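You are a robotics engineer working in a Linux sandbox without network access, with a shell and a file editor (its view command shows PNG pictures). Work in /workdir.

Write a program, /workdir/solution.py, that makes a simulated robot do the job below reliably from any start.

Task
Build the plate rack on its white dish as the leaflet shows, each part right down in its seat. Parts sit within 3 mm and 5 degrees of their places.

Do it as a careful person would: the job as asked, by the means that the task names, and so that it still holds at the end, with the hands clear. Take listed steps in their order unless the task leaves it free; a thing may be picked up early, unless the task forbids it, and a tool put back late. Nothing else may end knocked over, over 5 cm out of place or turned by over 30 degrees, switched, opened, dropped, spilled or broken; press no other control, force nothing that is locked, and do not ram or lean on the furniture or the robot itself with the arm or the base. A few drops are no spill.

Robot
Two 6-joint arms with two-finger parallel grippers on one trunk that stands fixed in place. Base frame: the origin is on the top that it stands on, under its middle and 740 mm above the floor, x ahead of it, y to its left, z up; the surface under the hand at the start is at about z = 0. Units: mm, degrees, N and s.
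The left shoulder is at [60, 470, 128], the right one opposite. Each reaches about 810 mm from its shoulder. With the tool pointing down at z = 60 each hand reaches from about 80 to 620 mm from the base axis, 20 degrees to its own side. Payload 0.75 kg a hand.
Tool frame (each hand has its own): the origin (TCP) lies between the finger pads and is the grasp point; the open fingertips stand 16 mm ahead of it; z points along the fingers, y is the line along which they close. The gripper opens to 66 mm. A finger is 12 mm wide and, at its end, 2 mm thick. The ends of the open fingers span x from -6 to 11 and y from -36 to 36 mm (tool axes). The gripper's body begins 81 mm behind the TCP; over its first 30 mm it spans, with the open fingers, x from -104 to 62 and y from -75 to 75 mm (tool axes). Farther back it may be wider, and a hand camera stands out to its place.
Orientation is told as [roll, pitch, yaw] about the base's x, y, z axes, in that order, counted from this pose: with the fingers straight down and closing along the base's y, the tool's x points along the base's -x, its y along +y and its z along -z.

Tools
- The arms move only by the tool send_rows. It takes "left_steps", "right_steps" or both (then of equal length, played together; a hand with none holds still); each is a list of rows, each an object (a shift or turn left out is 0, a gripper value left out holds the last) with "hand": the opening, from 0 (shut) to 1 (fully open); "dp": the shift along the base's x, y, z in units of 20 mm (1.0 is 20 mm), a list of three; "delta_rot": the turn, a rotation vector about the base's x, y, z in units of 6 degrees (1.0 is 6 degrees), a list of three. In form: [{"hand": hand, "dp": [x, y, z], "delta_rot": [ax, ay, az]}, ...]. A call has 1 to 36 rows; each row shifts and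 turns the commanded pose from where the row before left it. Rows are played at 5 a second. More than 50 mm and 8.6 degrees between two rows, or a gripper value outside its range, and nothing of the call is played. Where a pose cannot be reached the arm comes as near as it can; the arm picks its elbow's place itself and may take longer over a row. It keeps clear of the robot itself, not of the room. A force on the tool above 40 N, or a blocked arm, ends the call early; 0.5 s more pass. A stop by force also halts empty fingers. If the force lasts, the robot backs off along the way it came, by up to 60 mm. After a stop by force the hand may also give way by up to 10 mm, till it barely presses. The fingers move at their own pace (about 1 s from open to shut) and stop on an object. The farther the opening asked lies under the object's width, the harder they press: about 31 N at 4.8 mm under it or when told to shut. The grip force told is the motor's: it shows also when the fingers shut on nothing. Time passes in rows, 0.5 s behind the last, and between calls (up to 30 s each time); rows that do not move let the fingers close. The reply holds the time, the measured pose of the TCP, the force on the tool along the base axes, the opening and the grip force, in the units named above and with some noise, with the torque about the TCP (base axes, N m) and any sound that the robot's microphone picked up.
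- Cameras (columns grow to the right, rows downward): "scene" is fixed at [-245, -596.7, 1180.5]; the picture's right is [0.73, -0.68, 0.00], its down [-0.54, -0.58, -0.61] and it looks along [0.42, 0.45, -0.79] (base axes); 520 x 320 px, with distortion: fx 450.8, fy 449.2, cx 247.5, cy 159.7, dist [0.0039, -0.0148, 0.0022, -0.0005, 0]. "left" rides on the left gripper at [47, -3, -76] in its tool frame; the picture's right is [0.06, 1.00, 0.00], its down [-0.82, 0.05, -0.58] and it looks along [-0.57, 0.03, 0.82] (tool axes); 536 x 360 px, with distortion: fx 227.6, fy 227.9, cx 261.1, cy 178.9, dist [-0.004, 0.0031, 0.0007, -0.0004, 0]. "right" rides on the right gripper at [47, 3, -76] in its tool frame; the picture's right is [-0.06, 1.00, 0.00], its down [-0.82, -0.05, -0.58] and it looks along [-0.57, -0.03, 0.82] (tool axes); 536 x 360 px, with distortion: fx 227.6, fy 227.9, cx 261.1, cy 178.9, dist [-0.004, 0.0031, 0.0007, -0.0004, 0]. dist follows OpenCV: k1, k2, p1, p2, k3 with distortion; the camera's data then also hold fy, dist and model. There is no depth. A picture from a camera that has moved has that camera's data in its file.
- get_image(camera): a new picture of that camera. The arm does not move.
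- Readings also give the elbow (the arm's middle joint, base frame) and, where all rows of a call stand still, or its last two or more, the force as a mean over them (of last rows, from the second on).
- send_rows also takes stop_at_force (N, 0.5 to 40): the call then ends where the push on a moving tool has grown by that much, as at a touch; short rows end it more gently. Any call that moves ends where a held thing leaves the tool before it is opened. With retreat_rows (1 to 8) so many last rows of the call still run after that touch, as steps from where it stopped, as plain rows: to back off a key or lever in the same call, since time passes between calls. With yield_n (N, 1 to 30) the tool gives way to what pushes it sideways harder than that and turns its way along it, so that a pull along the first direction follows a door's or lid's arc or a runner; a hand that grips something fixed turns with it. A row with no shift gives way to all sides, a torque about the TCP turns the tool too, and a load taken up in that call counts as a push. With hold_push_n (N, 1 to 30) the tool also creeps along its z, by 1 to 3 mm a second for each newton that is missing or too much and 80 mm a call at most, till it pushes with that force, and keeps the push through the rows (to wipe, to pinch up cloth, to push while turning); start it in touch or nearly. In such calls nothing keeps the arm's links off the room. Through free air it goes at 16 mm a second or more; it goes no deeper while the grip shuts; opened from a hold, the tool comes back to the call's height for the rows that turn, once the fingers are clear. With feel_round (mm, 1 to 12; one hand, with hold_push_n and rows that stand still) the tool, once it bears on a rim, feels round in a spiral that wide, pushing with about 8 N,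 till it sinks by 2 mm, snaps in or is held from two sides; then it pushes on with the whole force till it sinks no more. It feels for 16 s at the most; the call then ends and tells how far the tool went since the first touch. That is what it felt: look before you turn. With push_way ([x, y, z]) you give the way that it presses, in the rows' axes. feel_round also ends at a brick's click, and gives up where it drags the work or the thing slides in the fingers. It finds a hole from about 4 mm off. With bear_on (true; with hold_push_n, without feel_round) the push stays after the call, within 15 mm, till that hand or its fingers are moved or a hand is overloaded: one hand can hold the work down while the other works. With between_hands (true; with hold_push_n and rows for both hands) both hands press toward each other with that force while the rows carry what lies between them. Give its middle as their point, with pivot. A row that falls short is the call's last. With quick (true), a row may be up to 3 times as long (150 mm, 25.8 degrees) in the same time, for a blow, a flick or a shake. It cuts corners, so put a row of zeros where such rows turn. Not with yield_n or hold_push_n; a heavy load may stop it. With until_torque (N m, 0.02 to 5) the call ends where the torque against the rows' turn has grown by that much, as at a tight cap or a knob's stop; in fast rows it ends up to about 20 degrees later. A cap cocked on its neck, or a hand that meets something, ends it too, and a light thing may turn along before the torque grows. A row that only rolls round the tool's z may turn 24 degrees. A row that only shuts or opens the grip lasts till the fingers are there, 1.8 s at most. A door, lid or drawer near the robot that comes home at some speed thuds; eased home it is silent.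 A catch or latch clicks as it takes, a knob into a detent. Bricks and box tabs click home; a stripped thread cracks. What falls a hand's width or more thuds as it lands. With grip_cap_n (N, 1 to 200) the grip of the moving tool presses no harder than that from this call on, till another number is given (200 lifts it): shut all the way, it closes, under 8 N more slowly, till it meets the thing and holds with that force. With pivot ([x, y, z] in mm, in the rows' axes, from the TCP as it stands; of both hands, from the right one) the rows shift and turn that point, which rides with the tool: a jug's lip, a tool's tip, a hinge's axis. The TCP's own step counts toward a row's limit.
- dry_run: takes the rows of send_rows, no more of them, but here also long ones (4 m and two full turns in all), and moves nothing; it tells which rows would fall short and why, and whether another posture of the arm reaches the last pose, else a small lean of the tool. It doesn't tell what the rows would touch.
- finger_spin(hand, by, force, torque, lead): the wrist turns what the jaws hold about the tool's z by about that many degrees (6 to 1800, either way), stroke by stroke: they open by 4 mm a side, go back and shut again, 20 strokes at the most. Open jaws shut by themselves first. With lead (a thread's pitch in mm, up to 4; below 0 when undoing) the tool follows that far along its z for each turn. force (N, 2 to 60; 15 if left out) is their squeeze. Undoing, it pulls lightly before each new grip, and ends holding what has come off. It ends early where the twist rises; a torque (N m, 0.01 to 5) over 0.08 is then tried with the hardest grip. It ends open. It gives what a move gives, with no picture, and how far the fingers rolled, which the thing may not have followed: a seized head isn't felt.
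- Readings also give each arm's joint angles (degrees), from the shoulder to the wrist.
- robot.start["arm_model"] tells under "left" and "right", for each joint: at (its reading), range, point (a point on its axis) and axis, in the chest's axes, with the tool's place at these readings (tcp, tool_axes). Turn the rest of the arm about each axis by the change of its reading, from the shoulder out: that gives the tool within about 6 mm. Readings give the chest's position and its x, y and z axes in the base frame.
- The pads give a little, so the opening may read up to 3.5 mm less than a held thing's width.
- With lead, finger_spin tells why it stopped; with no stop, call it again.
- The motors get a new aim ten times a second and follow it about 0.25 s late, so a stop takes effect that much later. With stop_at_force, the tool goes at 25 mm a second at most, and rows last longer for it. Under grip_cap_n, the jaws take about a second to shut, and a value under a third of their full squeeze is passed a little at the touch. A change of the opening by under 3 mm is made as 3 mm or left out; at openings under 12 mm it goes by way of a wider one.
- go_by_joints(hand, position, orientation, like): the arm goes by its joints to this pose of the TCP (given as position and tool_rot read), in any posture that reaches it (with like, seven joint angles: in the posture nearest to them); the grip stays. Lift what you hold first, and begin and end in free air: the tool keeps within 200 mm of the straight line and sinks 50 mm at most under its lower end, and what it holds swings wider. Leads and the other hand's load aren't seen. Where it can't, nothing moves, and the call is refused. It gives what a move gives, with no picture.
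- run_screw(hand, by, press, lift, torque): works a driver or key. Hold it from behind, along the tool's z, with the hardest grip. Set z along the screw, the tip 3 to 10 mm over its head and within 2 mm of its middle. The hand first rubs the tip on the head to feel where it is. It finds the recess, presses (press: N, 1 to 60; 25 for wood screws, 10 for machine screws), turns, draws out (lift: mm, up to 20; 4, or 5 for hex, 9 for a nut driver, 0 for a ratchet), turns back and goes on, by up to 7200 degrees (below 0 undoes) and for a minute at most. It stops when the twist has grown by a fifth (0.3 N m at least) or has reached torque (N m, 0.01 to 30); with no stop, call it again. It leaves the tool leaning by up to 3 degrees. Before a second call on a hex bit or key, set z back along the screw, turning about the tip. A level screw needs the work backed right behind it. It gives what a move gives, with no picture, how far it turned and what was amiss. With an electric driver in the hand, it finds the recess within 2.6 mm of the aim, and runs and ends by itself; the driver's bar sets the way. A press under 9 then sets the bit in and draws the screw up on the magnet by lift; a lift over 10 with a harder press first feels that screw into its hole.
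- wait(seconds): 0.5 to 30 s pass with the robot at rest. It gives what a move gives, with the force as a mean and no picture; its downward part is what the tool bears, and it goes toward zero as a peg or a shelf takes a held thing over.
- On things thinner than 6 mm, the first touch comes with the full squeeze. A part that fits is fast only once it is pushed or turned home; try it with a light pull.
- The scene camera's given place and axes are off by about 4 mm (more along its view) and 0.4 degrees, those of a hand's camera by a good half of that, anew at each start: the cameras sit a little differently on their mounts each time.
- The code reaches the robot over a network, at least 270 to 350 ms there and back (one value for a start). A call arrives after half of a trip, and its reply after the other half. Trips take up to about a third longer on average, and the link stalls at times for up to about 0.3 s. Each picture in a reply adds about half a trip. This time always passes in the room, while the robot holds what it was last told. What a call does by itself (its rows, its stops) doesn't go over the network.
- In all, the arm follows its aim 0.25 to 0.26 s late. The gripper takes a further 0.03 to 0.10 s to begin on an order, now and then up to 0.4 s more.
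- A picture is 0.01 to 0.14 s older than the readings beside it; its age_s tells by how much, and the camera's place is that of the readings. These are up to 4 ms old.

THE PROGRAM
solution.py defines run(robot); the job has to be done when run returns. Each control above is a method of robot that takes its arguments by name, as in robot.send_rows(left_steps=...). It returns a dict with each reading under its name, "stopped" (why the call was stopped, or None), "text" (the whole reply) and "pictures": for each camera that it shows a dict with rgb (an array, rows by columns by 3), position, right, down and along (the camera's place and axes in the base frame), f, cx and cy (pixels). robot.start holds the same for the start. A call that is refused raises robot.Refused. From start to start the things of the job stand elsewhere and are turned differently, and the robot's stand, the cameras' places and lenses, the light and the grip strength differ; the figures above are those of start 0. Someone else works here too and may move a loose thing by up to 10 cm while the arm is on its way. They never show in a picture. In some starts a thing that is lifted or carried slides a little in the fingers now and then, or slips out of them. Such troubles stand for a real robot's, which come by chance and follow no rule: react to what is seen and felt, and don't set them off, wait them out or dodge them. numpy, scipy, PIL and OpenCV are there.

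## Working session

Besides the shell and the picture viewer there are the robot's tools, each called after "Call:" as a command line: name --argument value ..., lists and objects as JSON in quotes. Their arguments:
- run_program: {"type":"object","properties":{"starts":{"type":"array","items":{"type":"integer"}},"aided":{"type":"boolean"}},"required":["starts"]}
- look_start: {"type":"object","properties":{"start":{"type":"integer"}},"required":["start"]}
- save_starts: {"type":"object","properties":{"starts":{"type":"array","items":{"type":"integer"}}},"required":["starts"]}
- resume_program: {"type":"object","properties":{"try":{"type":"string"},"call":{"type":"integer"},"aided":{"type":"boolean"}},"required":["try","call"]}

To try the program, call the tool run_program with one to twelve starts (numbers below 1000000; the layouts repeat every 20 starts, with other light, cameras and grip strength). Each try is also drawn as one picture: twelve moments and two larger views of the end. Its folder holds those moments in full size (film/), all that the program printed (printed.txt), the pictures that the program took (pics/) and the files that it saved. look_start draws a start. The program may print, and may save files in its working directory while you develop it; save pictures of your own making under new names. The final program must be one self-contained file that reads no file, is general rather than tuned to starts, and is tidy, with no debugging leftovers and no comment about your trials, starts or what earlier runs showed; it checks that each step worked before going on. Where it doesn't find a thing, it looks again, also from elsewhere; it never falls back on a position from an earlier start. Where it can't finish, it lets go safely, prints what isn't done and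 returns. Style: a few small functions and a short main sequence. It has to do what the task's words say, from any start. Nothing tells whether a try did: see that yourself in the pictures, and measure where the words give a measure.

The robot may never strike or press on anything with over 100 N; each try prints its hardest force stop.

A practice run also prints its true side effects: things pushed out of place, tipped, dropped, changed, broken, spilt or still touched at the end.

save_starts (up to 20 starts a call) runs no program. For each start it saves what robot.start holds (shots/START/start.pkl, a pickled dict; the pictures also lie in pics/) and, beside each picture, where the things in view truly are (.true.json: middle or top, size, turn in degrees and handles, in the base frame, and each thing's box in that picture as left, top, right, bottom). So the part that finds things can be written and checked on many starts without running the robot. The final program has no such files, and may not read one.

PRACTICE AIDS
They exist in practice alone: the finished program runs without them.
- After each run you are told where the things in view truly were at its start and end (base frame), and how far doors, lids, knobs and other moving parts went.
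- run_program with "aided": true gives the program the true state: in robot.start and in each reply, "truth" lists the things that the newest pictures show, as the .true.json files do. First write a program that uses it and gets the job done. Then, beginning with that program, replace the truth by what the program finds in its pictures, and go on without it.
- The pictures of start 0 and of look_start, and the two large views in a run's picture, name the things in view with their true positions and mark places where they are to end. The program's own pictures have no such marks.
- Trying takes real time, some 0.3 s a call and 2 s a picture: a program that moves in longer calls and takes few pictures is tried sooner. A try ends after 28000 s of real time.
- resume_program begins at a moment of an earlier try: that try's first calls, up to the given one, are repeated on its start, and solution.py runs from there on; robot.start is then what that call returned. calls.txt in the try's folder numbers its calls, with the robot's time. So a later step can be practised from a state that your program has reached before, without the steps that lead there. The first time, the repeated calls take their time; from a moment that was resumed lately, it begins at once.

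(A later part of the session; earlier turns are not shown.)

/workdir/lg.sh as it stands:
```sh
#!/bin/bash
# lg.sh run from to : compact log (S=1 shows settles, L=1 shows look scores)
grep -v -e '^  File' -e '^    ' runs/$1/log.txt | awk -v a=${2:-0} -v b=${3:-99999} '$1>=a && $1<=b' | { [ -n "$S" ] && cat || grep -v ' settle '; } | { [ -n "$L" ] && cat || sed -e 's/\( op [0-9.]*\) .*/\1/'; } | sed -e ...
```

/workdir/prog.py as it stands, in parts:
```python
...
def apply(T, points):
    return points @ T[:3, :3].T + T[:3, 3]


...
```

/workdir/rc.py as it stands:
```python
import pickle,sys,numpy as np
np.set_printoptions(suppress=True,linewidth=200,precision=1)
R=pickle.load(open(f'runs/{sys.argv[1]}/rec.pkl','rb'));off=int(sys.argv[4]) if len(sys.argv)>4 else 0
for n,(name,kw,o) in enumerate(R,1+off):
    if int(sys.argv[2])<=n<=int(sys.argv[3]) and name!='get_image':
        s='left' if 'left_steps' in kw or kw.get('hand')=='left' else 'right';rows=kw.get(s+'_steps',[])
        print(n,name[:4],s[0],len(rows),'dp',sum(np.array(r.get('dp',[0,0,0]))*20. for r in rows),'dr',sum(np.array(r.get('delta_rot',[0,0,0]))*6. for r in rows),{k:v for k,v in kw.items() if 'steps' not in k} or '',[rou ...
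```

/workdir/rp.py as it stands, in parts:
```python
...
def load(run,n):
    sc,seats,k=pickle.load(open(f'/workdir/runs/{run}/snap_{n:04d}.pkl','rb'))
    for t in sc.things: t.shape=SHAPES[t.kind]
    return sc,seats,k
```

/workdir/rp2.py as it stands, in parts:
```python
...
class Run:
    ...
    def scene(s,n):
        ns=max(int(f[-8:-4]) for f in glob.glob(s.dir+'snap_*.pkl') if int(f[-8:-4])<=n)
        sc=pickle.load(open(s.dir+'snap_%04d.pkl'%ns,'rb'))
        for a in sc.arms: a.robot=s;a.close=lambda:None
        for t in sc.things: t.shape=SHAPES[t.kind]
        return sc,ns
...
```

```bash
cd /workdir; ./lg.sh 022_start53 490 600 | tail -70; python rc.py 022_start53 515 570
```

```text
501 1188 after lower [1.8 0.3]
501 1188 > let_go
505 1196 look l [240.9 159.6 200 -179.9 10.9 88.5] op 65.5  peg [239.7 149.5 41.8 0.3 0.1 -1.8] dish: [-80 139.4 25.5 0.2 0 0.1] true [227 140 97] yaw -120.0 tilt 0 err [-1.4 -0.8 -0.5]
505 1196 check peg 0.3 0.0 1 lean 0.3
505 1196 > next_move
505 1196 === move peg 12 right grip 0
505 1196 > approach
505 1196 travel room 30 height 200 2
506 1196 !! stopped in row 22 (left hand): the arm was blocked (upper arm on something outside) []
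506 1203 TROUBLE in approach the left arm was stopped: stopped in row 22 (left hand): the arm was blocked (upper arm on something outside)
506 1203 SETBACK the left arm was stopped: stopped in row 22 (left hand): the arm was blocked (upper arm on something outside)
506 1203 > next_move
506 1203 === move peg 12 right grip 0
506 1203 > approach
506 1203 travel room 30 height 177 2
508 1208 look r [440.7 -296.4 177.2 179.9 9.8 -137 ] op 66.1  peg [449.7 -286.6 20.3 -0.3 0.1 -92.1] dish: [144.6 -289.4 5 -0.2 0 -90.2] true [451 -287 75] yaw -90.0 tilt 0 err [-0.6 -2.5 1 ]
511 1213 look r [443.6 -294.1 156.8 179.7 10.2 -137.3] op 26.1  peg [449.7 -286.7 20.3 -0.3 0.2 -92.1] dish: [144.6 -289.5 5 -0.2 0.1 -90.2] true [451 -287 75] yaw -90.0 tilt 0 err [-0.6 -2.5 1 ]
513 1216 look r [449.5 -285.7 103 179.8 9.7 -137.1] op 26.1  peg [449.7 -286.8 20.2 -0.2 0.1 -92.1] dish: [144.7 -289.5 4.9 -0.1 -0 -90.2] true [451 -287 75] yaw -90.0 tilt 0 err [-0.7 -2.5 0.9]
514 1219 > grasp
515 1221 grasp off [0 -0 0.1] [0 -0.1 0 ] op 8.4
515 1221 > lift
517 1224 look r [450.4 -287.9 150 -180 9.6 -137.3] op 8.4  peg held [13.3 0.1 81.2 -179.8 -9.2 -180 ] dish: [145.7 -290.1 52.4 0.1 -0.4 44.6] true [452 -288 122] yaw -90.0 tilt 1 err [-1 -2.5 1.4]
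517 1224 > insert
517 1224 travel room 21 height 230 2
519 1231 look r [393.8 -54 165.3 -179.8 8.9 -136.7] op 8.4  peg held [13.2 -0.1 81.4 -179.9 -9.2 180 ] dish: [80.8 -59.7 67.1 -0.2 0.3 45.3] true [386 -59 138] yaw -90.0 tilt 0 err [0.3 -0.3 0.1]
521 1234 look r [392.4 -54.2 158.4 -179.7 9.2 -136.6] op 8.4  peg held [13.2 -0.1 81.5 -179.9 -9.2 180 ] dish: [79.9 -59.9 60.1 -0.4 0 45.3] true [385 -59 131] yaw -90.0 tilt 1 err [0.2 -0.7 0.1]
523 1237 look r [391.9 -55.2 152.7 -179.8 9.3 -136.9] op 8.4  peg held [13.3 -0.2 81.5 -180 -9.3 180 ] dish: [79.3 -60.8 54.4 -0.3 -0 45.1] true [385 -60 125] yaw -90.0 tilt 1 err [-0.4 -0.7 0.4]
524 1239 sink [0.5 -0.2 -0.8 0.5 -0.2 -0.8]
525 1242 entered 2 [0.8 18.1] 1.8
526 1244 entered 5.5 [0.5 13.4] 1.3
527 1246 entered 9 [0.4 10.4] 1.1
528 1248 lower [0.2 -0.5 1.1] 1.8
529 1248 look r [392.4 -55.3 126 -179.8 9.5 -136.8] op 8.4  peg held [13.6 -0.3 81.4 180 -9.4 180 ] dish: [80 -61.2 27.8 -0.4 -0.1 45.1] true [385 -60 98] yaw -90.0 tilt 1 err [0.2 -0.9 0.8]
529 1248 after lower [0.6 1.6]
529 1248 > let_go
533 1256 look r [380.3 -62.3 204.2 179.8 9.7 -136.3] op 65.5  peg [393.3 -56.3 41.9 -0.4 0.4 -1.9] dish: [80.2 -61.1 26.2 -0.5 0.3 0.1] true [386 -60 97] yaw -90.0 tilt 0 err [-0 -0.7 0.2]
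533 1256 check peg 0.9 0.0 1 lean 0.6
533 1256 > next_move
533 1256 === move peg 13 right grip 0
533 1256 > approach
533 1256 travel room 30 height 177 2
535 1261 look r [442.3 -248.1 177 179.7 9.9 -137.3] op 65.5  peg [451.8 -238.3 20.3 -0.2 0.1 -92.2] dish: [145 -241 4.9 -0.1 -0 -90.2] true [451 -239 75] yaw -90.0 tilt 0 err [-0.4 -2 0.9]
538 1265 look r [445.4 -244.6 157.5 -179.9 10.1 -137 ] op 25.5  peg [451.8 -238.3 20.3 -0.2 0.1 -92.2] dish: [145 -241 4.9 -0.1 0 -90.2] true [451 -239 75] yaw -90.0 tilt 0 err [-0.4 -2 0.9]
540 1269 look r [451.9 -238.3 102.3 179.8 10.1 -137.3] op 25.5  peg [451.8 -238.3 20.3 -0.1 0.1 -92.2] dish: [145 -241.1 4.9 -0 -0 -90.2] true [451 -239 75] yaw -90.0 tilt 0 err [-0.4 -2 0.9]
540 1269 > grasp
541 1272 grasp off [-0.6 -0 -1 ] [0 -0 -0] op 8.4
541 1272 > lift
543 1275 look r [451.7 -238.4 149.2 179.6 9.7 -137.6] op 8.4  peg held [13.6 -0.6 80.1 179.7 -9.9 -180 ] dish: [144.9 -241.1 52.5 -0.1 0.2 44.5] true [451 -239 123] yaw -90.0 tilt 0 err [-0.4 -1.9 0.5]
543 1275 > insert
543 1275 travel room 30 height 189 2
545 1282 look r [233.1 -50.8 164.7 179.9 10.2 -136.9] op 8.4  peg held [13.9 -0.7 80.1 179.6 -10.1 180 ] dish: [-79.4 -61.3 67.5 -0.4 -0.2 45.1] true [227 -61 138] yaw -90.0 tilt 1 err [-1.3 -0.1 0.5]
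547 1284 look r [232.3 -49.9 156.2 179.6 10.1 -137.1] op 8.4  peg held [13.9 -0.8 80.1 179.6 -10.1 -180 ] dish: [-80.7 -60.4 59 -0.1 -0.1 45 ] true [226 -60 129] yaw -90.0 tilt 1 err [-1.3 -0.4 1 ]
549 1287 look r [233.6 -50.8 150.4 179.7 9.8 -137 ] op 8.4  peg held [13.9 -0.7 80 179.6 -10 -180 ] dish: [-79.7 -61.7 53.2 -0.2 0.2 45.1] true [227 -61 123] yaw -90.0 tilt 0 err [-1.1 -0.4 1.2]
550 1290 sink [0.3 0.3 -0.7 0.3 0.3 -0.7]
551 1292 entered 2 [0.2 18.4] 0.6
552 1295 entered 5.5 [0.2 15.2] 1.7
553 1297 entered 9 [0.2 11.4] 2.2
554 1299 lower [-0 0 0] 4.5
555 1299 look r [232.8 -50 123.6 179.7 10.1 -136.8] op 8.4  peg held [13.8 -0.7 80 179.7 -10 -180 ] dish: [-80.2 -60.6 26.4 -0.1 -0.1 45.2] true [226 -60 97] yaw -90.0 tilt 0 err [-0.9 -0.6 0.4]
555 1299 after lower [0.4 0.4]
555 1299 > let_go
559 1307 look r [221.4 -59.6 200.5 179.8 10 -136.7] op 65.5  peg [232.9 -49.9 42 -0.6 0.3 -1.9] dish: [-80.6 -60.8 26 -0.6 0.2 0.1] true [226 -59 97] yaw -90.0 tilt 0 err [-1 -1.2 -0 ]
559 1307 check peg 0.8 0.0 1 lean 0.6
559 1307 > inspect
559 1307 travel room 30 height 200 2
560 1313 travel room 30 height 220 2
562 1318 look l [300.8 96.1 221.8 -179.5 -19.8 178.8] op 65.5
562 1318 travel room 30 height 222 2
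563 1318 !! stopped in row 18 (left hand): the arm was blocked (upper arm on something outside) []
563 1323 TROUBLE in inspect the left arm was stopped: stopped in row 18 (left hand): the arm was blocked (upper arm on something outside)
515 send r 3 dp [0. 0. 0.] dr [0. 0. 0.]  [0] -> [451.0, -284.4, 104.5] [1.1, -12.3, 42.1] F [1.1, 0.9, 1.8] 8.4 1220.9 
516 send r 13 dp [ 1.3  0.2 58.1] dr [ 0.4 -1.1  0.2]   -> [451.1, -285.7, 151.5] [1.0, -12.1, 41.9] F [1.0, 0.9, -2.0] 8.4 1224.4 
518 send r 23 dp [-71.3 230.7  17.6] dr [0.8 2.2 1. ]   -> [383.9, -54.0, 168.3] [2.0, -11.1, 42.8] F [3.6, 5.0, 1.6] 8.4 1230.9 
520 send r 5 dp [-1.2 -0.5 -7.3] dr [ 0.3 -0.2 -0.1]   -> [382.5, -54.1, 161.4] [1.9, -11.5, 42.8] F [3.9, 4.7, 0.3] 8.4 1233.8 
522 send r 5 dp [ 1.7 -1.7 -6. ] dr [ 0.3  0.2 -0.4]   -> [382.1, -55.3, 155.7] [2.0, -11.5, 42.6] F [3.2, 3.8, 1.2] 8.4 1236.7 
524 send r 5 dp [  0.9   1.  -19.5] dr [-1.3  1.   0.3]   -> [383.4, -55.6, 150.5] [2.5, -11.5, 42.5] F [0.6, -0.3, 0.9] 8.4 1239.4 
525 send r 7 dp [-2.2  1.7 -5.5] dr [-0.3 -0.3  0.1]   -> [382.5, -54.3, 145.4] [2.1, -11.6, 42.6] F [0.9, -0.2, 1.8] 8.4 1241.7 
526 send r 6 dp [ 1.1 -1.2 -3.6] dr [-0.1 -0.   0.1]   -> [382.8, -55.1, 140.7] [2.0, -11.6, 42.6] F [0.6, 1.5, 1.3] 8.4 1243.8 
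527 send r 5 dp [-1.1  0.8 -2.8] dr [0.1 0.3 0.1]   -> [382.6, -55.2, 137.7] [2.0, -11.7, 42.6] F [0.5, 0.5, 1.1] 8.4 1245.7 
528 send r 8 dp [ 0.1  0.2 -9.9] dr [-0.1  0.1 -0. ]   -> [382.7, -55.4, 129.1] [2.0, -11.7, 42.6] F [0.6, -0.1, 1.8] 8.4 1248.1 
530 send r 2 dp [0. 0. 0.] dr [0. 0. 0.]  [26] -> [381.3, -54.1, 127.9] [2.4, -11.5, 42.5] F [-0.4, -0.6, 1.5] 25.5 1250.5 
531 send r 14 dp [-11.9  -8.5  93.8] dr [ 1.9 -0.9  0.5]   -> [371.7, -62.6, 202.1] [2.6, -11.1, 43.1] F [0.9, 0.0, -2.3] 25.5 1254.3 
532 send r 2 dp [0. 0. 0.] dr [0. 0. 0.]  [66] -> [371.4, -62.4, 205.9] [2.7, -11.6, 43.1] F [0.1, 0.7, -1.3] 65.5 1256.0 
534 send r 13 dp [  70.6 -184.1  -33.7] dr [-0.9 -1.5 -1.5]   -> [441.1, -245.8, 178.6] [1.6, -12.3, 42.1] F [3.2, 1.0, 1.3] 65.5 1260.8 
536 send r 2 dp [0. 0. 0.] dr [0. 0. 0.]  [26] -> [440.9, -246.0, 178.7] [1.6, -12.7, 41.9] F [3.7, 2.1, 0.8] 25.5 1263.1 
537 send r 7 dp [  3.5   5.2 -30.4] dr [-1.1  1.   0.4]   -> [444.2, -242.2, 159.4] [1.2, -12.4, 42.3] F [0.3, 0.2, 1.5] 25.5 1265.4 
539 send r 11 dp [  6.6   7.4 -55. ] dr [ 0.2  0.3 -0.4]   -> [450.6, -235.7, 104.6] [1.4, -12.4, 41.8] F [0.9, 0.5, 1.2] 25.5 1269.2 
541 send r 3 dp [0. 0. 0.] dr [0. 0. 0.]  [0] -> [450.2, -235.8, 103.2] [1.5, -12.3, 41.8] F [0.9, -0.2, 5.8] 8.4 1271.8 
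542 send r 13 dp [ 1.1 -0.1 63.3] dr [ 0.9 -1.7 -0. ]   -> [450.1, -236.3, 150.9] [1.7, -12.1, 41.7] F [0.4, 0.0, -2.4] 8.4 1275.2 
544 send r 22 dp [-230.3  180.3    1.2] dr [-0.1  3.5  0.8]   -> [222.2, -54.6, 168.6] [3.2, -11.6, 42.2] F [1.0, 0.6, 1.7] 8.4 1281.6 
546 send r 5 dp [-0.1 -0.1 -9.4] dr [-0.1  0.4 -0.2]   -> [220.8, -54.0, 159.0] [3.5, -11.4, 42.1] F [1.0, -0.2, 1.2] 8.4 1284.5 
548 send r 5 dp [ 1.5 -0.5 -5.6] dr [-0.1 -0.1  0.1]   -> [222.2, -54.9, 152.9] [3.3, -11.0, 42.2] F [0.2, -0.4, 1.6] 8.4 1287.3 
550 send r 5 dp [-2.   1.1 -3.6] dr [-0.  -0.3  0.1]   -> [221.9, -53.8, 149.0] [3.3, -11.1, 42.1] F [0.4, 0.6, 0.7] 8.4 1290.2 
551 send r 7 dp [-0.2 -0.2 -5.6] dr [ 0.  -0.1  0. ]   -> [221.6, -54.3, 144.1] [3.3, -11.2, 42.1] F [0.3, 0.4, 0.6] 8.4 1292.5 
552 send r 6 dp [-0.1  0.1 -3.7] dr [-0. -0.  0.]   -> [221.4, -54.1, 140.9] [3.3, -11.3, 42.1] F [-0.4, 0.5, 1.7] 8.4 1294.6 
553 send r 6 dp [ 0.6 -0.2 -3.9] dr [-0.  0.  0.]   -> [221.3, -54.3, 137.1] [3.3, -11.3, 42.1] F [-0.3, 0.4, 2.2] 8.4 1296.7 
554 send r 9 dp [  0.7  -0.  -10.5] dr [-0.1  0.  -0.2]   -> [221.5, -54.0, 126.5] [3.3, -11.3, 42.2] F [-0.5, 0.7, 4.5] 8.4 1299.4 
556 send r 2 dp [0. 0. 0.] dr [0. 0. 0.]  [26] -> [221.3, -54.2, 125.8] [3.3, -11.3, 42.2] F [-0.2, 0.6, -0.3] 25.5 1302.0 
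557 send r 14 dp [-11.4 -10.1  90.7] dr [ 1.9 -0.4  0.7]   -> [211.8, -65.5, 201.3] [3.2, -11.1, 42.7] F [0.7, -0.5, -1.6] 25.5 1305.7 
558 send r 2 dp [0. 0. 0.] dr [0. 0. 0.]  [66] -> [210.7, -65.0, 202.8] [3.4, -11.2, 42.7] F [-0.1, 1.1, -1.5] 65.5 1307.4 
560 send r 19 dp [  -8.3 -341.4   61.3] dr [ -9.5  17.9 -42.3]   -> [204.5, -404.8, 278.2] [2.0, 8.3, 0.7] F [1.6, 1.0, 2.2] 65.5 1313.3 
561 send l 17 dp [  90.1 -287.8  -46.2] dr [-1.4  7.1  4.9]   -> [289.9, 88.2, 214.8] [3.7, 16.6, 2.3] F [-2.4, 4.3, -2.4] 65.5 1317.6 
563 send l 18 dp [-108.5  305.9   55.8] dr [ 1.6 -8.7  0.8]   -> [192.7, 383.5, 268.9] [5.6, 10.5, 3.8] F [-0.3, 0.7, -1.0] 65.5 1323.1 stopped in row 18 (left hand): the arm was blocked (upper arm on something outside); the commanded pose is now the measured one
```

```bash
cd /workdir; ls runs/022_start53 | grep -v -e '^ov_' -e '^snap_' ; python - <<'E'
import pickle,numpy as np
R=pickle.load(open('runs/022_start53/rec.pkl','rb'))
for n,(name,kw,o) in enumerate(R,1):
    if o.get('stopped') or (name=='send_rows' and 'left_steps' in kw and np.linalg.norm(np.array(o['left_position'])-[200,400,280])<60):
        print(n,name,list(kw),o['left_position'],o['left_joint angles'],o['left_elbow'],o['left_ft_force'],o.get('stopped'))
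E
python rc.py 022_start53 455 510 | cut -c1-250
```

```text
calls.txt
ds.pkl
film
film.png
log.txt
pics
printed.txt
rec.pkl
solution.py
14 send_rows ['left_steps'] [200.6, 400.1, 279.8] [21.8, -31.3, 0.0, 109.6, 3.9, 111.0, 22.7] [-37.1, 509.0, 415.0] [0.3, 0.2, -2.3] None
75 send_rows ['left_steps', 'hold_push_n', 'push_way', 'feel_round'] [291.4, 137.3, 48.8] [61.4, 14.6, 0.0, 107.8, -15.7, 53.9, 67.8] [124.0, 353.0, 402.9] [-2.6, 0.2, 4.0] stopped in row 5 (left hand): it sank and bears again, or is held from two sides; the commanded pose is now the measured one
81 send_rows ['left_steps'] [202.9, 397.3, 277.5] [26.4, -31.0, 0.0, 109.6, 0.5, 110.2, 27.7] [-32.2, 515.9, 415.9] [1.7, -0.9, 0.8] None
114 send_rows ['right_steps'] [200.7, 398.3, 276.4] [26.3, -31.2, 0.0, 110.0, 0.6, 110.4, 27.7] [-34.0, 516.2, 414.8] [-0.3, -1.1, 0.5] stopped in row 10 (right hand): the held thing left the tool; the commanded pose is now the measured one
124 send_rows ['left_steps'] [197.3, 399.1, 276.0] [27.3, -31.8, 0.0, 110.5, 0.0, 110.6, 28.8] [-36.1, 519.1, 413.9] [1.1, -0.7, 2.1] None
130 send_rows ['left_steps'] [198.7, 399.4, 274.3] [26.6, -31.5, 0.0, 110.6, 0.3, 110.4, 28.2] [-35.2, 517.0, 414.9] [0.4, -1.1, 2.0] None
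153 send_rows ['right_steps', 'hold_push_n', 'push_way', 'feel_round'] [197.8, 401.0, 273.5] [26.5, -31.8, 0.0, 111.1, 0.2, 110.3, 28.1] [-36.1, 518.0, 414.0] [0.2, 0.2, 0.0] stopped in row 5 (right hand): it sank and bears again, or is held from two sides; the commanded pose is now the measured one
164 send_rows ['right_steps', 'hold_push_n', 'push_way', 'feel_round'] [197.6, 400.9, 273.3] [26.5, -31.9, 0.0, 111.1, 0.2, 110.3, 28.1] [-37.2, 518.0, 413.9] [0.6, 0.2, -0.5] stopped in row 5 (right hand): it sank and bears again, or is held from two sides; the commanded pose is now the measured one
166 send_rows ['right_steps', 'stop_at_force'] [197.6, 401.0, 273.3] [26.5, -31.9, 0.0, 111.1, 0.2, 110.3, 28.1] [-37.2, 518.0, 413.9] [0.2, -0.6, 0.9] stopped in row 3 (right hand): the force on the tool changed by as much as was asked; the commanded pose now lies on the row's line, as far along as the tool got
365 send_rows ['left_steps'] [191.8, 392.2, 270.6] [29.6, -31.3, 0.0, 111.4, 0.7, 110.8, 32.7] [-30.9, 522.1, 414.9] [7.7, -4.6, 2.0] None
435 send_rows ['left_steps'] [191.8, 388.8, 268.6] [30.7, -30.4, 0.0, 111.3, 0.8, 111.0, 34.1] [-25.9, 521.0, 417.1] [7.8, -4.9, 1.4] None
439 send_rows ['right_steps'] [191.2, 390.6, 268.5] [30.2, -30.6, 0.0, 111.5, 0.8, 111.1, 34.1] [-28.1, 521.0, 416.8] [-0.8, -0.1, -0.4] stopped in row 7 (left hand): the arm was blocked (upper arm on something outside); the commanded pose is now the measured one
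506 send_rows ['left_steps'] [199.0, 376.8, 265.9] [32.5, -28.8, 0.0, 110.7, 1.2, 108.8, 31.0] [-18.1, 519.9, 420.0] [-1.3, 1.6, -1.0] stopped in row 22 (left hand): the arm was blocked (upper arm on something outside); the commanded pose is now the measured one
563 send_rows ['left_steps'] [192.7, 383.5, 268.9] [31.4, -29.7, 0.0, 110.8, 1.5, 110.7, 35.0] [-22.9, 519.8, 418.1] [-0.3, 0.7, -1.0] stopped in row 18 (left hand): the arm was blocked (upper arm on something outside); the commanded pose is now the measured one
455 send r 12 dp [ 11.2  -0.6 -55.6] dr [ 0.2  0.  -0.1]   -> [451.0, -333.1, 103.3] [2.3, -11.9, -2.9] F [-0.2, 1.0, 2.0] 26.4 1089.5 
457 send r 3 dp [0. 0. 0.] dr [0. 0. 0.]  [0] -> [451.6, -332.6, 102.8] [2.4, -12.1, -2.9] F [0.0, 0.6, 6.1] 8.4 1092.1 
458 send r 12 dp [ 2.3  1.2 62.1] dr [ 0.8 -1.9  0.3]   -> [451.6, -333.3, 150.6] [2.4, -12.2, -2.9] F [-0.8, 1.0, -3.3] 8.4 1095.5 
460 send r 31 dp [-232.5  279.1    3.7] dr [-0.7  1.6 45.4]   -> [222.1, -53.5, 168.6] [3.0, -12.2, 42.9] F [0.3, 0.9, -0.1] 8.4 1103.9 
462 send r 6 dp [ 2.4 -0.3 -8.6] dr [ 0.   0.3 -0.8]   -> [222.8, -53.1, 160.0] [2.9, -11.8, 42.1] F [0.6, -0.7, 0.1] 8.4 1106.9 
464 send r 5 dp [-0.4 -0.2 -5.9] dr [ 0.2 -0.   0.3]   -> [223.0, -53.0, 152.3] [3.3, -12.0, 42.1] F [-0.6, 1.3, 1.4] 8.4 1109.8 
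466 send r 5 dp [-1.6  0.5 -3.1] dr [-0.2 -0.3  0.2]   -> [222.7, -53.9, 150.4] [3.2, -11.9, 42.0] F [0.7, 0.4, 1.4] 8.4 1112.7 
467 send r 7 dp [-0.   0.4 -6.2] dr [-0.  -0.1  0. ]   -> [222.5, -53.4, 145.2] [2.8, -12.1, 42.4] F [0.3, 1.0, -0.1] 8.4 1115.1 
468 send r 6 dp [ 1.7 -0.6 -4.3] dr [ 0.1  0.4 -0.5]   -> [222.9, -53.2, 141.3] [3.1, -12.1, 42.1] F [-0.6, -0.2, 2.1] 8.4 1117.1 
469 send r 6 dp [-0.5  0.1 -4. ] dr [-0.1 -0.   0.1]   -> [222.7, -53.1, 137.4] [3.2, -12.1, 42.0] F [-0.8, 0.0, 1.2] 8.4 1119.2 
470 send r 9 dp [ -0.1   0.1 -10.5] dr [-0.2 -0.2  0.2]   -> [222.4, -53.4, 127.1] [3.2, -12.1, 42.1] F [-0.2, -0.8, 5.4] 8.4 1121.9 
472 send r 2 dp [0. 0. 0.] dr [0. 0. 0.]  [26] -> [222.2, -54.3, 124.0] [2.9, -11.6, 42.2] F [-0.8, -0.5, 0.8] 26.4 1124.3 
473 send r 14 dp [-12.4 -11.1  90.3] dr [ 1.4 -0.2  0.7]   -> [212.3, -65.0, 201.7] [2.9, -11.3, 42.8] F [0.5, 0.9, -2.7] 26.4 1128.1 
474 send r 2 dp [0. 0. 0.] dr [0. 0. 0.]  [66] -> [212.0, -65.1, 202.9] [3.0, -11.5, 42.8] F [0.6, 1.5, 0.4] 66.1 1129.9 
476 send r 19 dp [ -10.1 -341.9   61. ] dr [ -9.2  18.3 -42.6]   -> [202.8, -404.7, 278.4] [1.8, 8.4, 0.5] F [2.1, 1.1, 2.4] 66.1 1136.3 
477 send l 23 dp [  35.2 -446.4  -71.3] dr [ -8.8 -18.3 -48.6]   -> [226.5, -54.6, 190.3] [4.8, -9.7, -44.4] F [-2.2, 6.0, -1.8] 66.1 1141.9 
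479 send l 2 dp [0. 0. 0.] dr [0. 0. 0.]  [26] -> [226.6, -55.0, 190.5] [4.8, -9.8, -44.4] F [-0.7, 4.8, -1.7] 26.1 1144.7 
480 send l 7 dp [-1.8  1.9 -6.4] dr [-1.3 -0.9 -0.3]   -> [226.3, -55.7, 172.3] [5.2, -10.5, -44.7] F [2.7, -7.9, 1.8] 26.1 1147.0 
481 send l 5 dp [-3.5  0.1  1.3] dr [-0.8  0.3 -0.4]   -> [223.1, -55.0, 173.9] [4.6, -10.8, -45.1] F [2.2, -7.5, 1.8] 26.1 1148.9 
483 send l 11 dp [ 10.6  -7.5 -70.7] dr [ 1.6  0.  -0.4]   -> [229.8, -62.1, 119.9] [4.6, -11.3, -45.9] F [-0.4, -2.0, 1.8] 26.1 1153.1 
485 send l 5 dp [-1.7  0.8 17.2] dr [-1.4  0.1  0.1]   -> [229.3, -59.9, 118.9] [4.7, -10.6, -45.7] F [0.1, -1.7, -1.4] 26.1 1155.8 
486 send l 5 dp [-1.5 -6.3 -9.5] dr [ 0.2 -0.2 -0.4]   -> [229.9, -63.0, 120.7] [4.2, -11.4, -45.6] F [-2.0, 4.5, -0.2] 26.1 1157.8 
487 send l 3 dp [0. 0. 0.] dr [0. 0. 0.]  [0] -> [230.3, -63.6, 122.4] [4.1, -11.6, -45.6] F [-0.3, 5.9, -0.6] 8.4 1159.5 
488 send l 12 dp [-0.6  0.7 47.4] dr [0.1 0.3 0.5]   -> [228.1, -64.9, 169.0] [4.0, -11.4, -45.1] F [-1.3, 7.1, -1.4] 8.4 1162.8 
490 send l 26 dp [  3.6 204.1 -14.8] dr [  3.5   1.8 -46.1]   -> [231.6, 137.9, 162.7] [2.8, -8.4, -91.1] F [1.3, 0.9, 1.4] 8.7 1170.3 
492 send l 5 dp [-2.1 -1.8 -6.9] dr [ 1.  -0.6 -0.3]   -> [231.0, 136.5, 155.0] [3.1, -7.4, -91.7] F [1.1, -0.7, 1.2] 8.7 1173.2 
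494 send l 5 dp [-0.   1.1  2.5] dr [-1.3 -0.7  0.2]   -> [229.7, 136.3, 151.3] [3.5, -7.7, -91.8] F [0.8, -3.3, 1.1] 8.7 1176.2 
496 send l 5 dp [  0.9  -0.1 -13.4] dr [1.1 0.9 0.1]   -> [229.6, 136.9, 144.8] [3.2, -7.8, -91.6] F [-0.3, -0.1, 1.4] 8.7 1179.2 
497 send l 7 dp [ 0.9  0.2 -5.6] dr [ 0.2 -0.2 -0.1]   -> [230.3, 137.2, 139.9] [3.0, -7.4, -91.5] F [0.1, 1.0, 3.1] 8.7 1181.5 
498 send l 6 dp [-1.9 -1.2 -3.7] dr [-0.1 -0.1 -0.4]   -> [230.3, 136.4, 136.0] [3.3, -7.5, -91.8] F [-0.4, -0.7, 1.2] 8.7 1183.6 
499 send l 6 dp [ 0.5  0.5 -3.4] dr [-0.2  0.3  0.3]   -> [229.8, 136.6, 132.2] [3.3, -7.8, -91.7] F [-0.1, -0.5, 1.5] 8.7 1185.7 
500 send l 8 dp [  0.5   0.3 -10. ] dr [ 0.1  0.1 -0.1]   -> [230.3, 137.0, 121.8] [3.1, -7.7, -91.4] F [-0.1, -0.3, 1.2] 8.7 1188.1 
502 send l 2 dp [0. 0. 0.] dr [0. 0. 0.]  [26] -> [230.0, 137.0, 121.4] [3.0, -7.7, -91.4] F [0.6, -0.4, 0.5] 25.5 1190.8 
503 send l 14 dp [ 2.  13.7 84.8] dr [-1.3 -1.   1.3]   -> [230.9, 151.4, 194.6] [3.2, -7.6, -90.5] F [-0.2, 0.1, -1.8] 25.5 1194.4 
504 send l 2 dp [0. 0. 0.] dr [0. 0. 0.]  [66] -> [231.4, 151.4, 195.6] [3.3, -7.7, -90.5] F [-0.5, 0.1, -2.3] 65.5 1196.3 
506 send l 24 dp [-50.9 241.3  70.1] dr [14.7 14.9 93. ]   -> [199.0, 376.8, 265.9] [4.5, 9.7, -1.4] F [-1.3, 1.6, -1.0] 65.5 1203.0 stopped in row 22 (left hand): the arm was blocked (upper arm on something outside); the commanded pose is now the me
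507 send r 16 dp [243.9 114.9 -94.6] dr [  7.2 -22.   41.1]   -> [441.5, -294.0, 178.5] [1.0, -12.3, 42.3] F [-2.7, -1.6, -0.4] 66.1 1207.9 
509 send r 2 dp [0. 0. 0.] dr [0. 0. 0.]  [26] -> [442.7, -292.5, 179.0] [1.2, -12.8, 42.2] F [-0.5, -0.1, 0.0] 26.1 1210.4 
510 send r 7 dp [ -0.4   0.8 -24.6] dr [-0.5  0.9 -0.4]   -> [444.6, -291.7, 158.7] [1.1, -12.6, 41.9] F [1.3, -0.4, 0.9] 26.1 1212.7 
```

```bash
cd /workdir; ls runs/022_start53/film | head -20; grep -l blocked runs/*/log.txt; grep -h blocked runs/*/log.txt | grep '!!' | cut -c1-150
```

```text
00_0s.png
01_46s.png
02_108s.png
03_166s.png
04_240s.png
05_301s.png
06_441s.png
07_547s.png
08_748s.png
09_1035s.png
10_1149s.png
11_1323s.png
runs/017_start14/log.txt
runs/022_start53/log.txt
runs/022_start54/log.txt
 740  1730 !! stopped in row 9 (left hand): the arm was blocked (hand on something outside); the commanded pose is now the measured one []
 439  1035 !! stopped in row 7 (left hand): the arm was blocked (upper arm on something outside); the commanded pose is now the measured one []
 506  1196 !! stopped in row 22 (left hand): the arm was blocked (upper arm on something outside); the commanded pose is now the measured one []
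 563  1318 !! stopped in row 18 (left hand): the arm was blocked (upper arm on something outside); the commanded pose is now the measured one []
  57   177 !! stopped in row 6 (left hand): the arm was blocked; the commanded pose is now the measured one []
```

View /workdir/runs/022_start53/film.png

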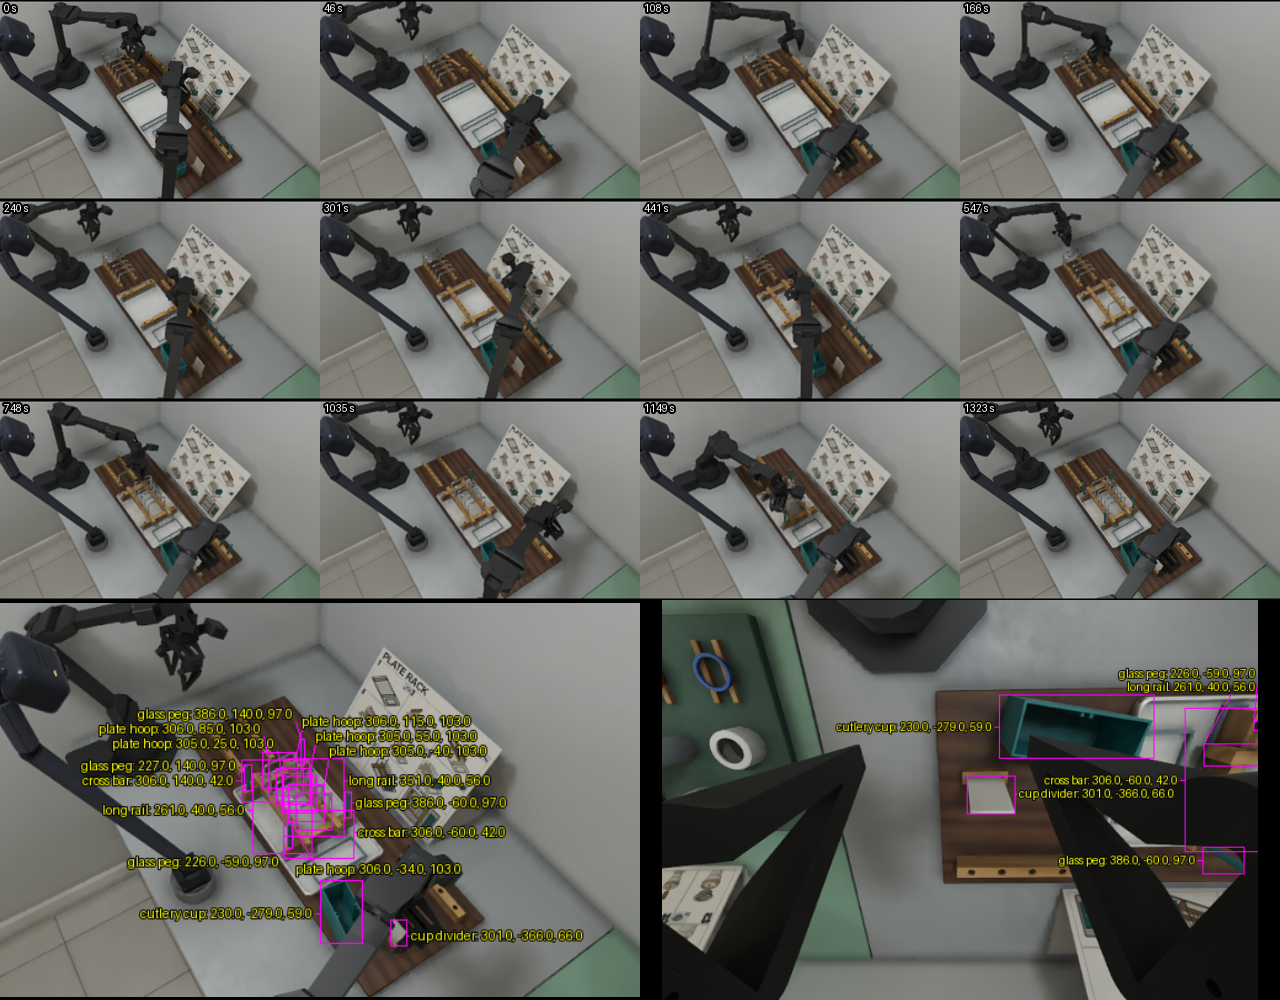

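```bash
cd /workdir; python - <<'E'
import pickle,numpy as np,glob,cv2
np.set_printoptions(suppress=True,linewidth=200,precision=0)
from collections import Counter
C=Counter()
for f in sorted(glob.glob('runs/022_*/rec.pkl')):
    R=pickle.load(open(f,'rb'))
    for n,(name,kw,o) in enumerate(R,1):
        for s in ('left','right'):
            if s+'_steps' in kw:
                e=np.array(o[s+'_elbow']);p=np.array(o[s+'_position'])
                if abs(e[1])>480 or abs(p[1])>410 or e[0]<0: C[(s,tuple((p/40).round()*40),tuple((e/20).round()*20))]+=1
for k,v in sorted(C.items()): print(k[0],np.array(k[1]),np.array(k[2]),v)
ims=[]
for s in range(20):
    g=glob.glob(f'shots/{s}/pics/*scene.png')
    m=cv2.imread(g[0]) if g else np.zeros((320,520,3),np.uint8)
    m=cv2.resize(m,(390,240));cv2.putText(m,str(s),(5,230),0,.8,(0,255,255),2);ims.append(m)
cv2.imwrite('v/m.jpg',np.vstack([np.hstack(ims[i:i+4]) for i in range(0,20,4)]))
E
ls shots; ls shots/0 shots/0/*
```

```text
left [200. 360. 280.] [-20. 520. 420.] 1
left [200. 400. 280.] [-40. 500. 420.] 15
left [200. 400. 280.] [-40. 520. 400.] 1
left [200. 400. 280.] [-40. 520. 420.] 74
left [200. 400. 280.] [-20. 520. 420.] 2
left [280. 280. 120.] [ 40. 480. 440.] 1
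left [280. 280. 160.] [ 20. 480. 420.] 2
left [280. 280. 160.] [ 20. 480. 440.] 3
left [280. 280. 160.] [ 40. 480. 440.] 33
left [280. 320. 120.] [ 20. 480. 440.] 8
left [280. 320. 120.] [ 40. 480. 440.] 2
left [280. 320. 160.] [  0. 480. 420.] 8
left [280. 320. 160.] [  0. 480. 440.] 1
left [280. 320. 160.] [ 20. 480. 420.] 7
left [280. 320. 160.] [ 20. 480. 440.] 32
left [280. 360. 120.] [ 20. 480. 440.] 1
left [280. 360. 160.] [ -0. 480. 420.] 5
left [280. 400. 120.] [  0. 460. 420.] 2
left [280. 400. 120.] [ 20. 460. 440.] 16
left [280. 400. 160.] [ -0. 460. 420.] 6
left [280. 400. 160.] [ -0. 480. 420.] 3
left [280. 400. 160.] [ 20. 460. 440.] 2
left [280. 400. 240.] [ 20. 480. 420.] 2
left [280. 400. 240.] [ 20. 480. 440.] 2
left [280. 400. 240.] [ 20. 500. 420.] 1
left [280. 440. 160.] [  0. 460. 420.] 17
left [280. 440. 160.] [ 20. 460. 420.] 6
left [280. 440. 160.] [ 20. 460. 440.] 1
left [280. 440. 240.] [  0. 500. 420.] 1
left [280. 440. 240.] [ 20. 480. 420.] 3
left [280. 440. 240.] [ 20. 480. 440.] 4
left [400. 440.  40.] [140. 480. 420.] 3
left [400. 440.  80.] [120. 480. 420.] 2
left [400. 440. 120.] [120. 480. 420.] 3
left [480. 400. 240.] [180. 440. 400.] 1
left [480. 440.  80.] [200. 480. 400.] 1
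left [480. 440. 120.] [200. 480. 400.] 2
left [520. 480.  80.] [260. 520. 360.] 1
left [520. 480. 120.] [260. 500. 360.] 1
left [560. 400.  40.] [280. 480. 340.] 1
left [560. 400.  80.] [280. 480. 340.] 3
right [ 200. -400.  160.] [ -20. -520.  420.] 2
right [ 200. -400.  280.] [ -40. -520.  420.] 65
right [ 200. -400.  280.] [ -40. -500.  420.] 39
right [ 200. -400.  280.] [ -20. -520.  420.] 1
right [ 200. -360.   80.] [ -40. -540.  400.] 2
right [ 200. -360.   80.] [ -20. -520.  420.] 2
right [ 200. -360.  120.] [ -40. -540.  400.] 1
right [ 200. -360.  120.] [ -40. -540.  420.] 1
right [ 200. -360.  120.] [ -20. -540.  420.] 1
right [ 200. -360.  160.] [ -60. -560.  400.] 3
right [ 200. -360.  160.] [ -40. -540.  420.] 2
right [ 240. -400.   80.] [  -0. -520.  420.] 1
right [ 240. -400.  120.] [ -20. -520.  420.] 1
right [ 240. -360.   80.] [  -0. -520.  420.] 2
right [ 240. -360.   80.] [  20. -500.  440.] 3
right [ 240. -360.  120.] [ -20. -520.  420.] 1
right [ 240. -360.  120.] [  20. -500.  420.] 1
right [ 240. -360.  160.] [   0. -520.  420.] 3
right [ 240. -360.  160.] [   0. -500.  420.] 1
right [ 240. -280.  120.] [  40. -500.  440.] 1
right [ 240. -280.  120.] [  40. -480.  440.] 5
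right [ 240. -280.  160.] [  40. -500.  440.] 7
right [ 280. -440.  240.] [  20. -500.  440.] 5
right [ 280. -440.  240.] [  20. -480.  440.] 3
right [ 280. -400.  240.] [  20. -480.  440.] 4
right [ 400. -400.   80.] [ 120. -460.  420.] 3
right [ 400. -400.  120.] [ 100. -460.  440.] 2
right [ 400. -400.  160.] [ 100. -460.  440.] 2
0
1
10
11
12
13
14
15
16
17
18
19
2
22
24
27
28
3
31
32
33
34
36
37
38
39
4
5
6
7
8
9
shots/0/start.pkl

shots/0:
pics
start.pkl

shots/0/pics:
000_left.json
000_left.png
000_left.true.json
000_right.json
000_right.png
000_right.true.json
000_scene.json
000_scene.png
000_scene.true.json
```

View /workdir/v/m.jpg

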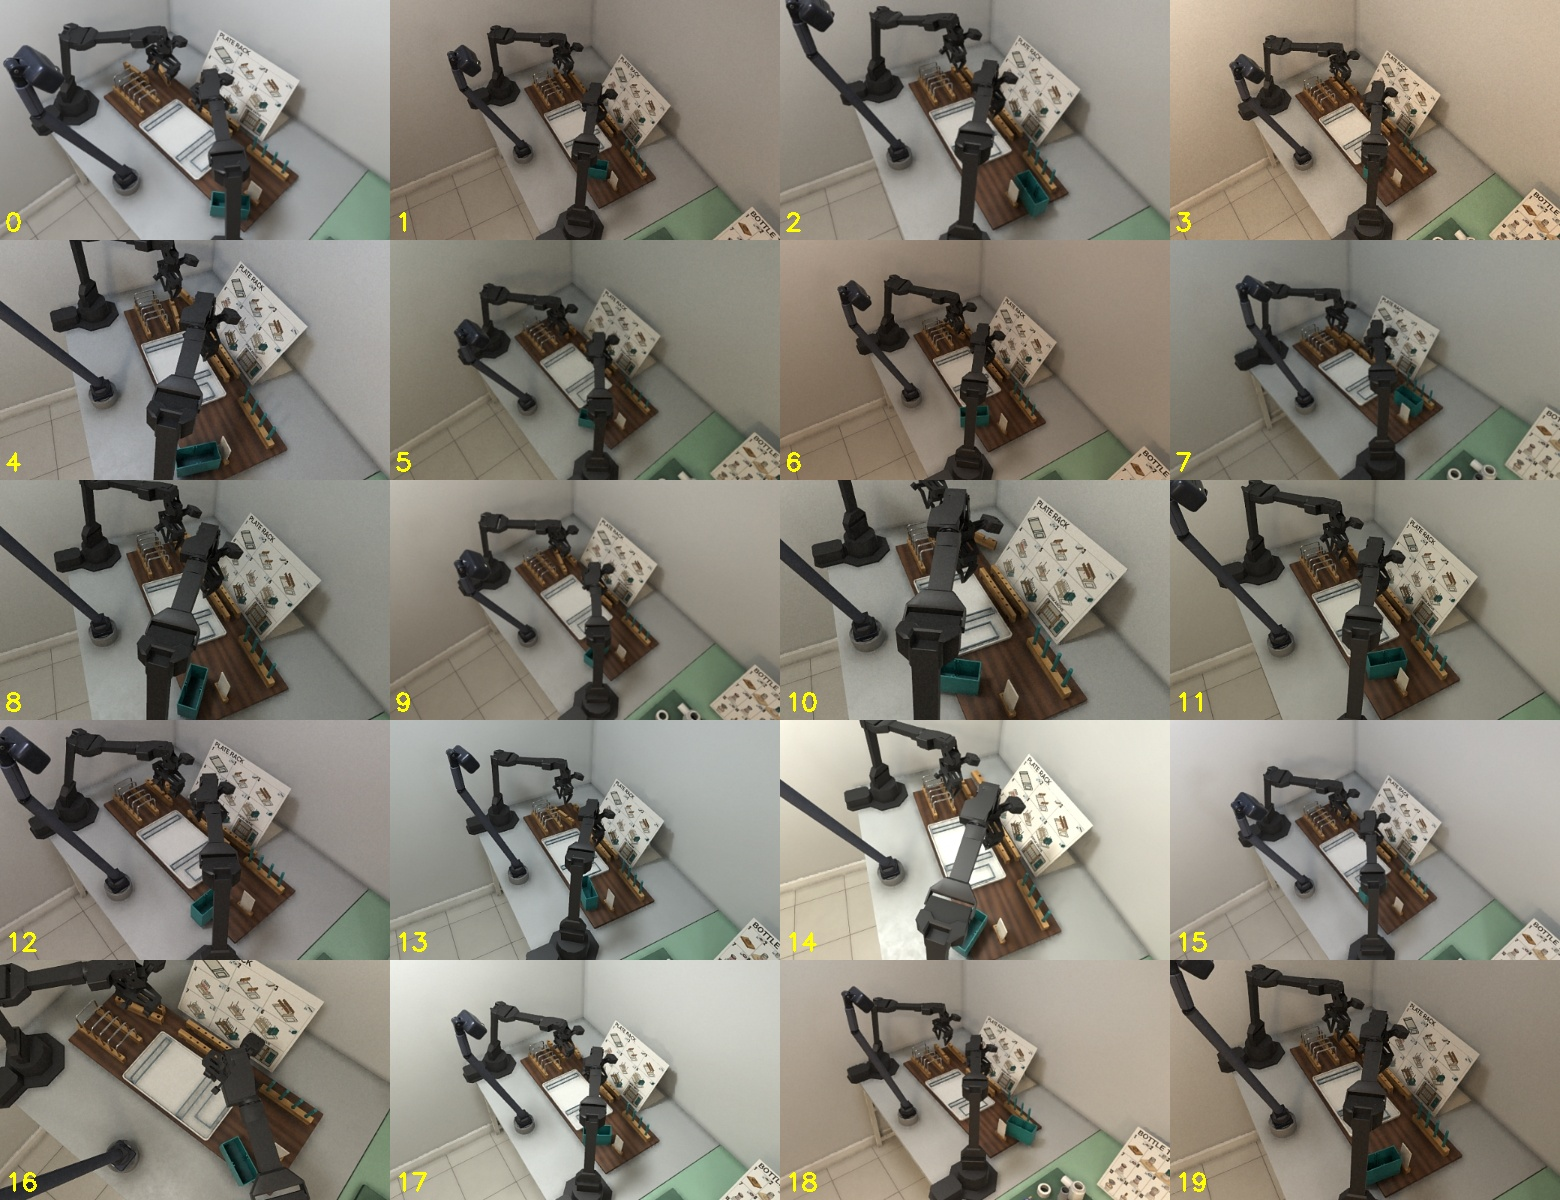

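```bash
cd /workdir; python - <<'E'
import pickle,numpy as np,glob,cv2,json
ims=[]
for s in (0,13,14,17):
    st=pickle.load(open(f'shots/{s}/start.pkl','rb'));p=st['pictures']['scene']
    m=cv2.resize(p['rgb'][:,:,::-1],None,fx=2,fy=2,interpolation=cv2.INTER_CUBIC).astype(np.float32)
    g=cv2.createCLAHE(3,(4,4)).apply(cv2.cvtColor(m.astype(np.uint8),cv2.COLOR_BGR2GRAY));m=cv2.cvtColor(g,cv2.COLOR_GRAY2BGR)
    R=np.array([p['right'],p['down'],p['along']]);t=np.array(p['position'])
    def pr(P):
        c=(np.array(P)-t)@R.T;return tuple((2*np.array([c[0]/c[2]*p['f']+p['cx'],c[1]/c[2]*p['fy']+p['cy']])).astype(int))
    for y,col in ((520,(0,0,255)),(560,(0,255,0)),(600,(255,0,0))):
        for x in range(-100,800,40): cv2.circle(m,pr((x,y,0)),1,col,-1)
    for x,col in ((660,(0,0,255)),(700,(0,255,0)),(740,(255,0,0))):
        for y in range(-600,600,40): cv2.circle(m,pr((x,y,0)),1,col,-1)
    ims.append(m[:560,100:900])
    print(s,st['arm_model']['left']['point'][:2],st['chest position'],st['chest axes'][0])
cv2.imwrite('v/m.jpg',np.vstack([np.hstack(ims[i:i+2]) for i in range(0,4,2)]),[1,92])
E
```

```text
0 [[60.0, 470.0, -48.0], [60.0, 470.0, 0.0]] [0.1, 0.0, 127.9] [1.0, 0.0004, 0.0]
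13 [[60.0, 470.0, -48.0], [60.0, 470.0, 0.0]] [0.1, 0.0, 128.1] [1.0, 0.0, 0.0]
14 [[60.0, 470.0, -48.0], [60.0, 470.0, 0.0]] [0.0, 0.1, 127.9] [1.0, 0.0, 0.0]
17 [[60.0, 470.0, -48.0], [60.0, 470.0, 0.0]] [-0.1, 0.1, 127.9] [1.0, 0.0004, 0.0]
```

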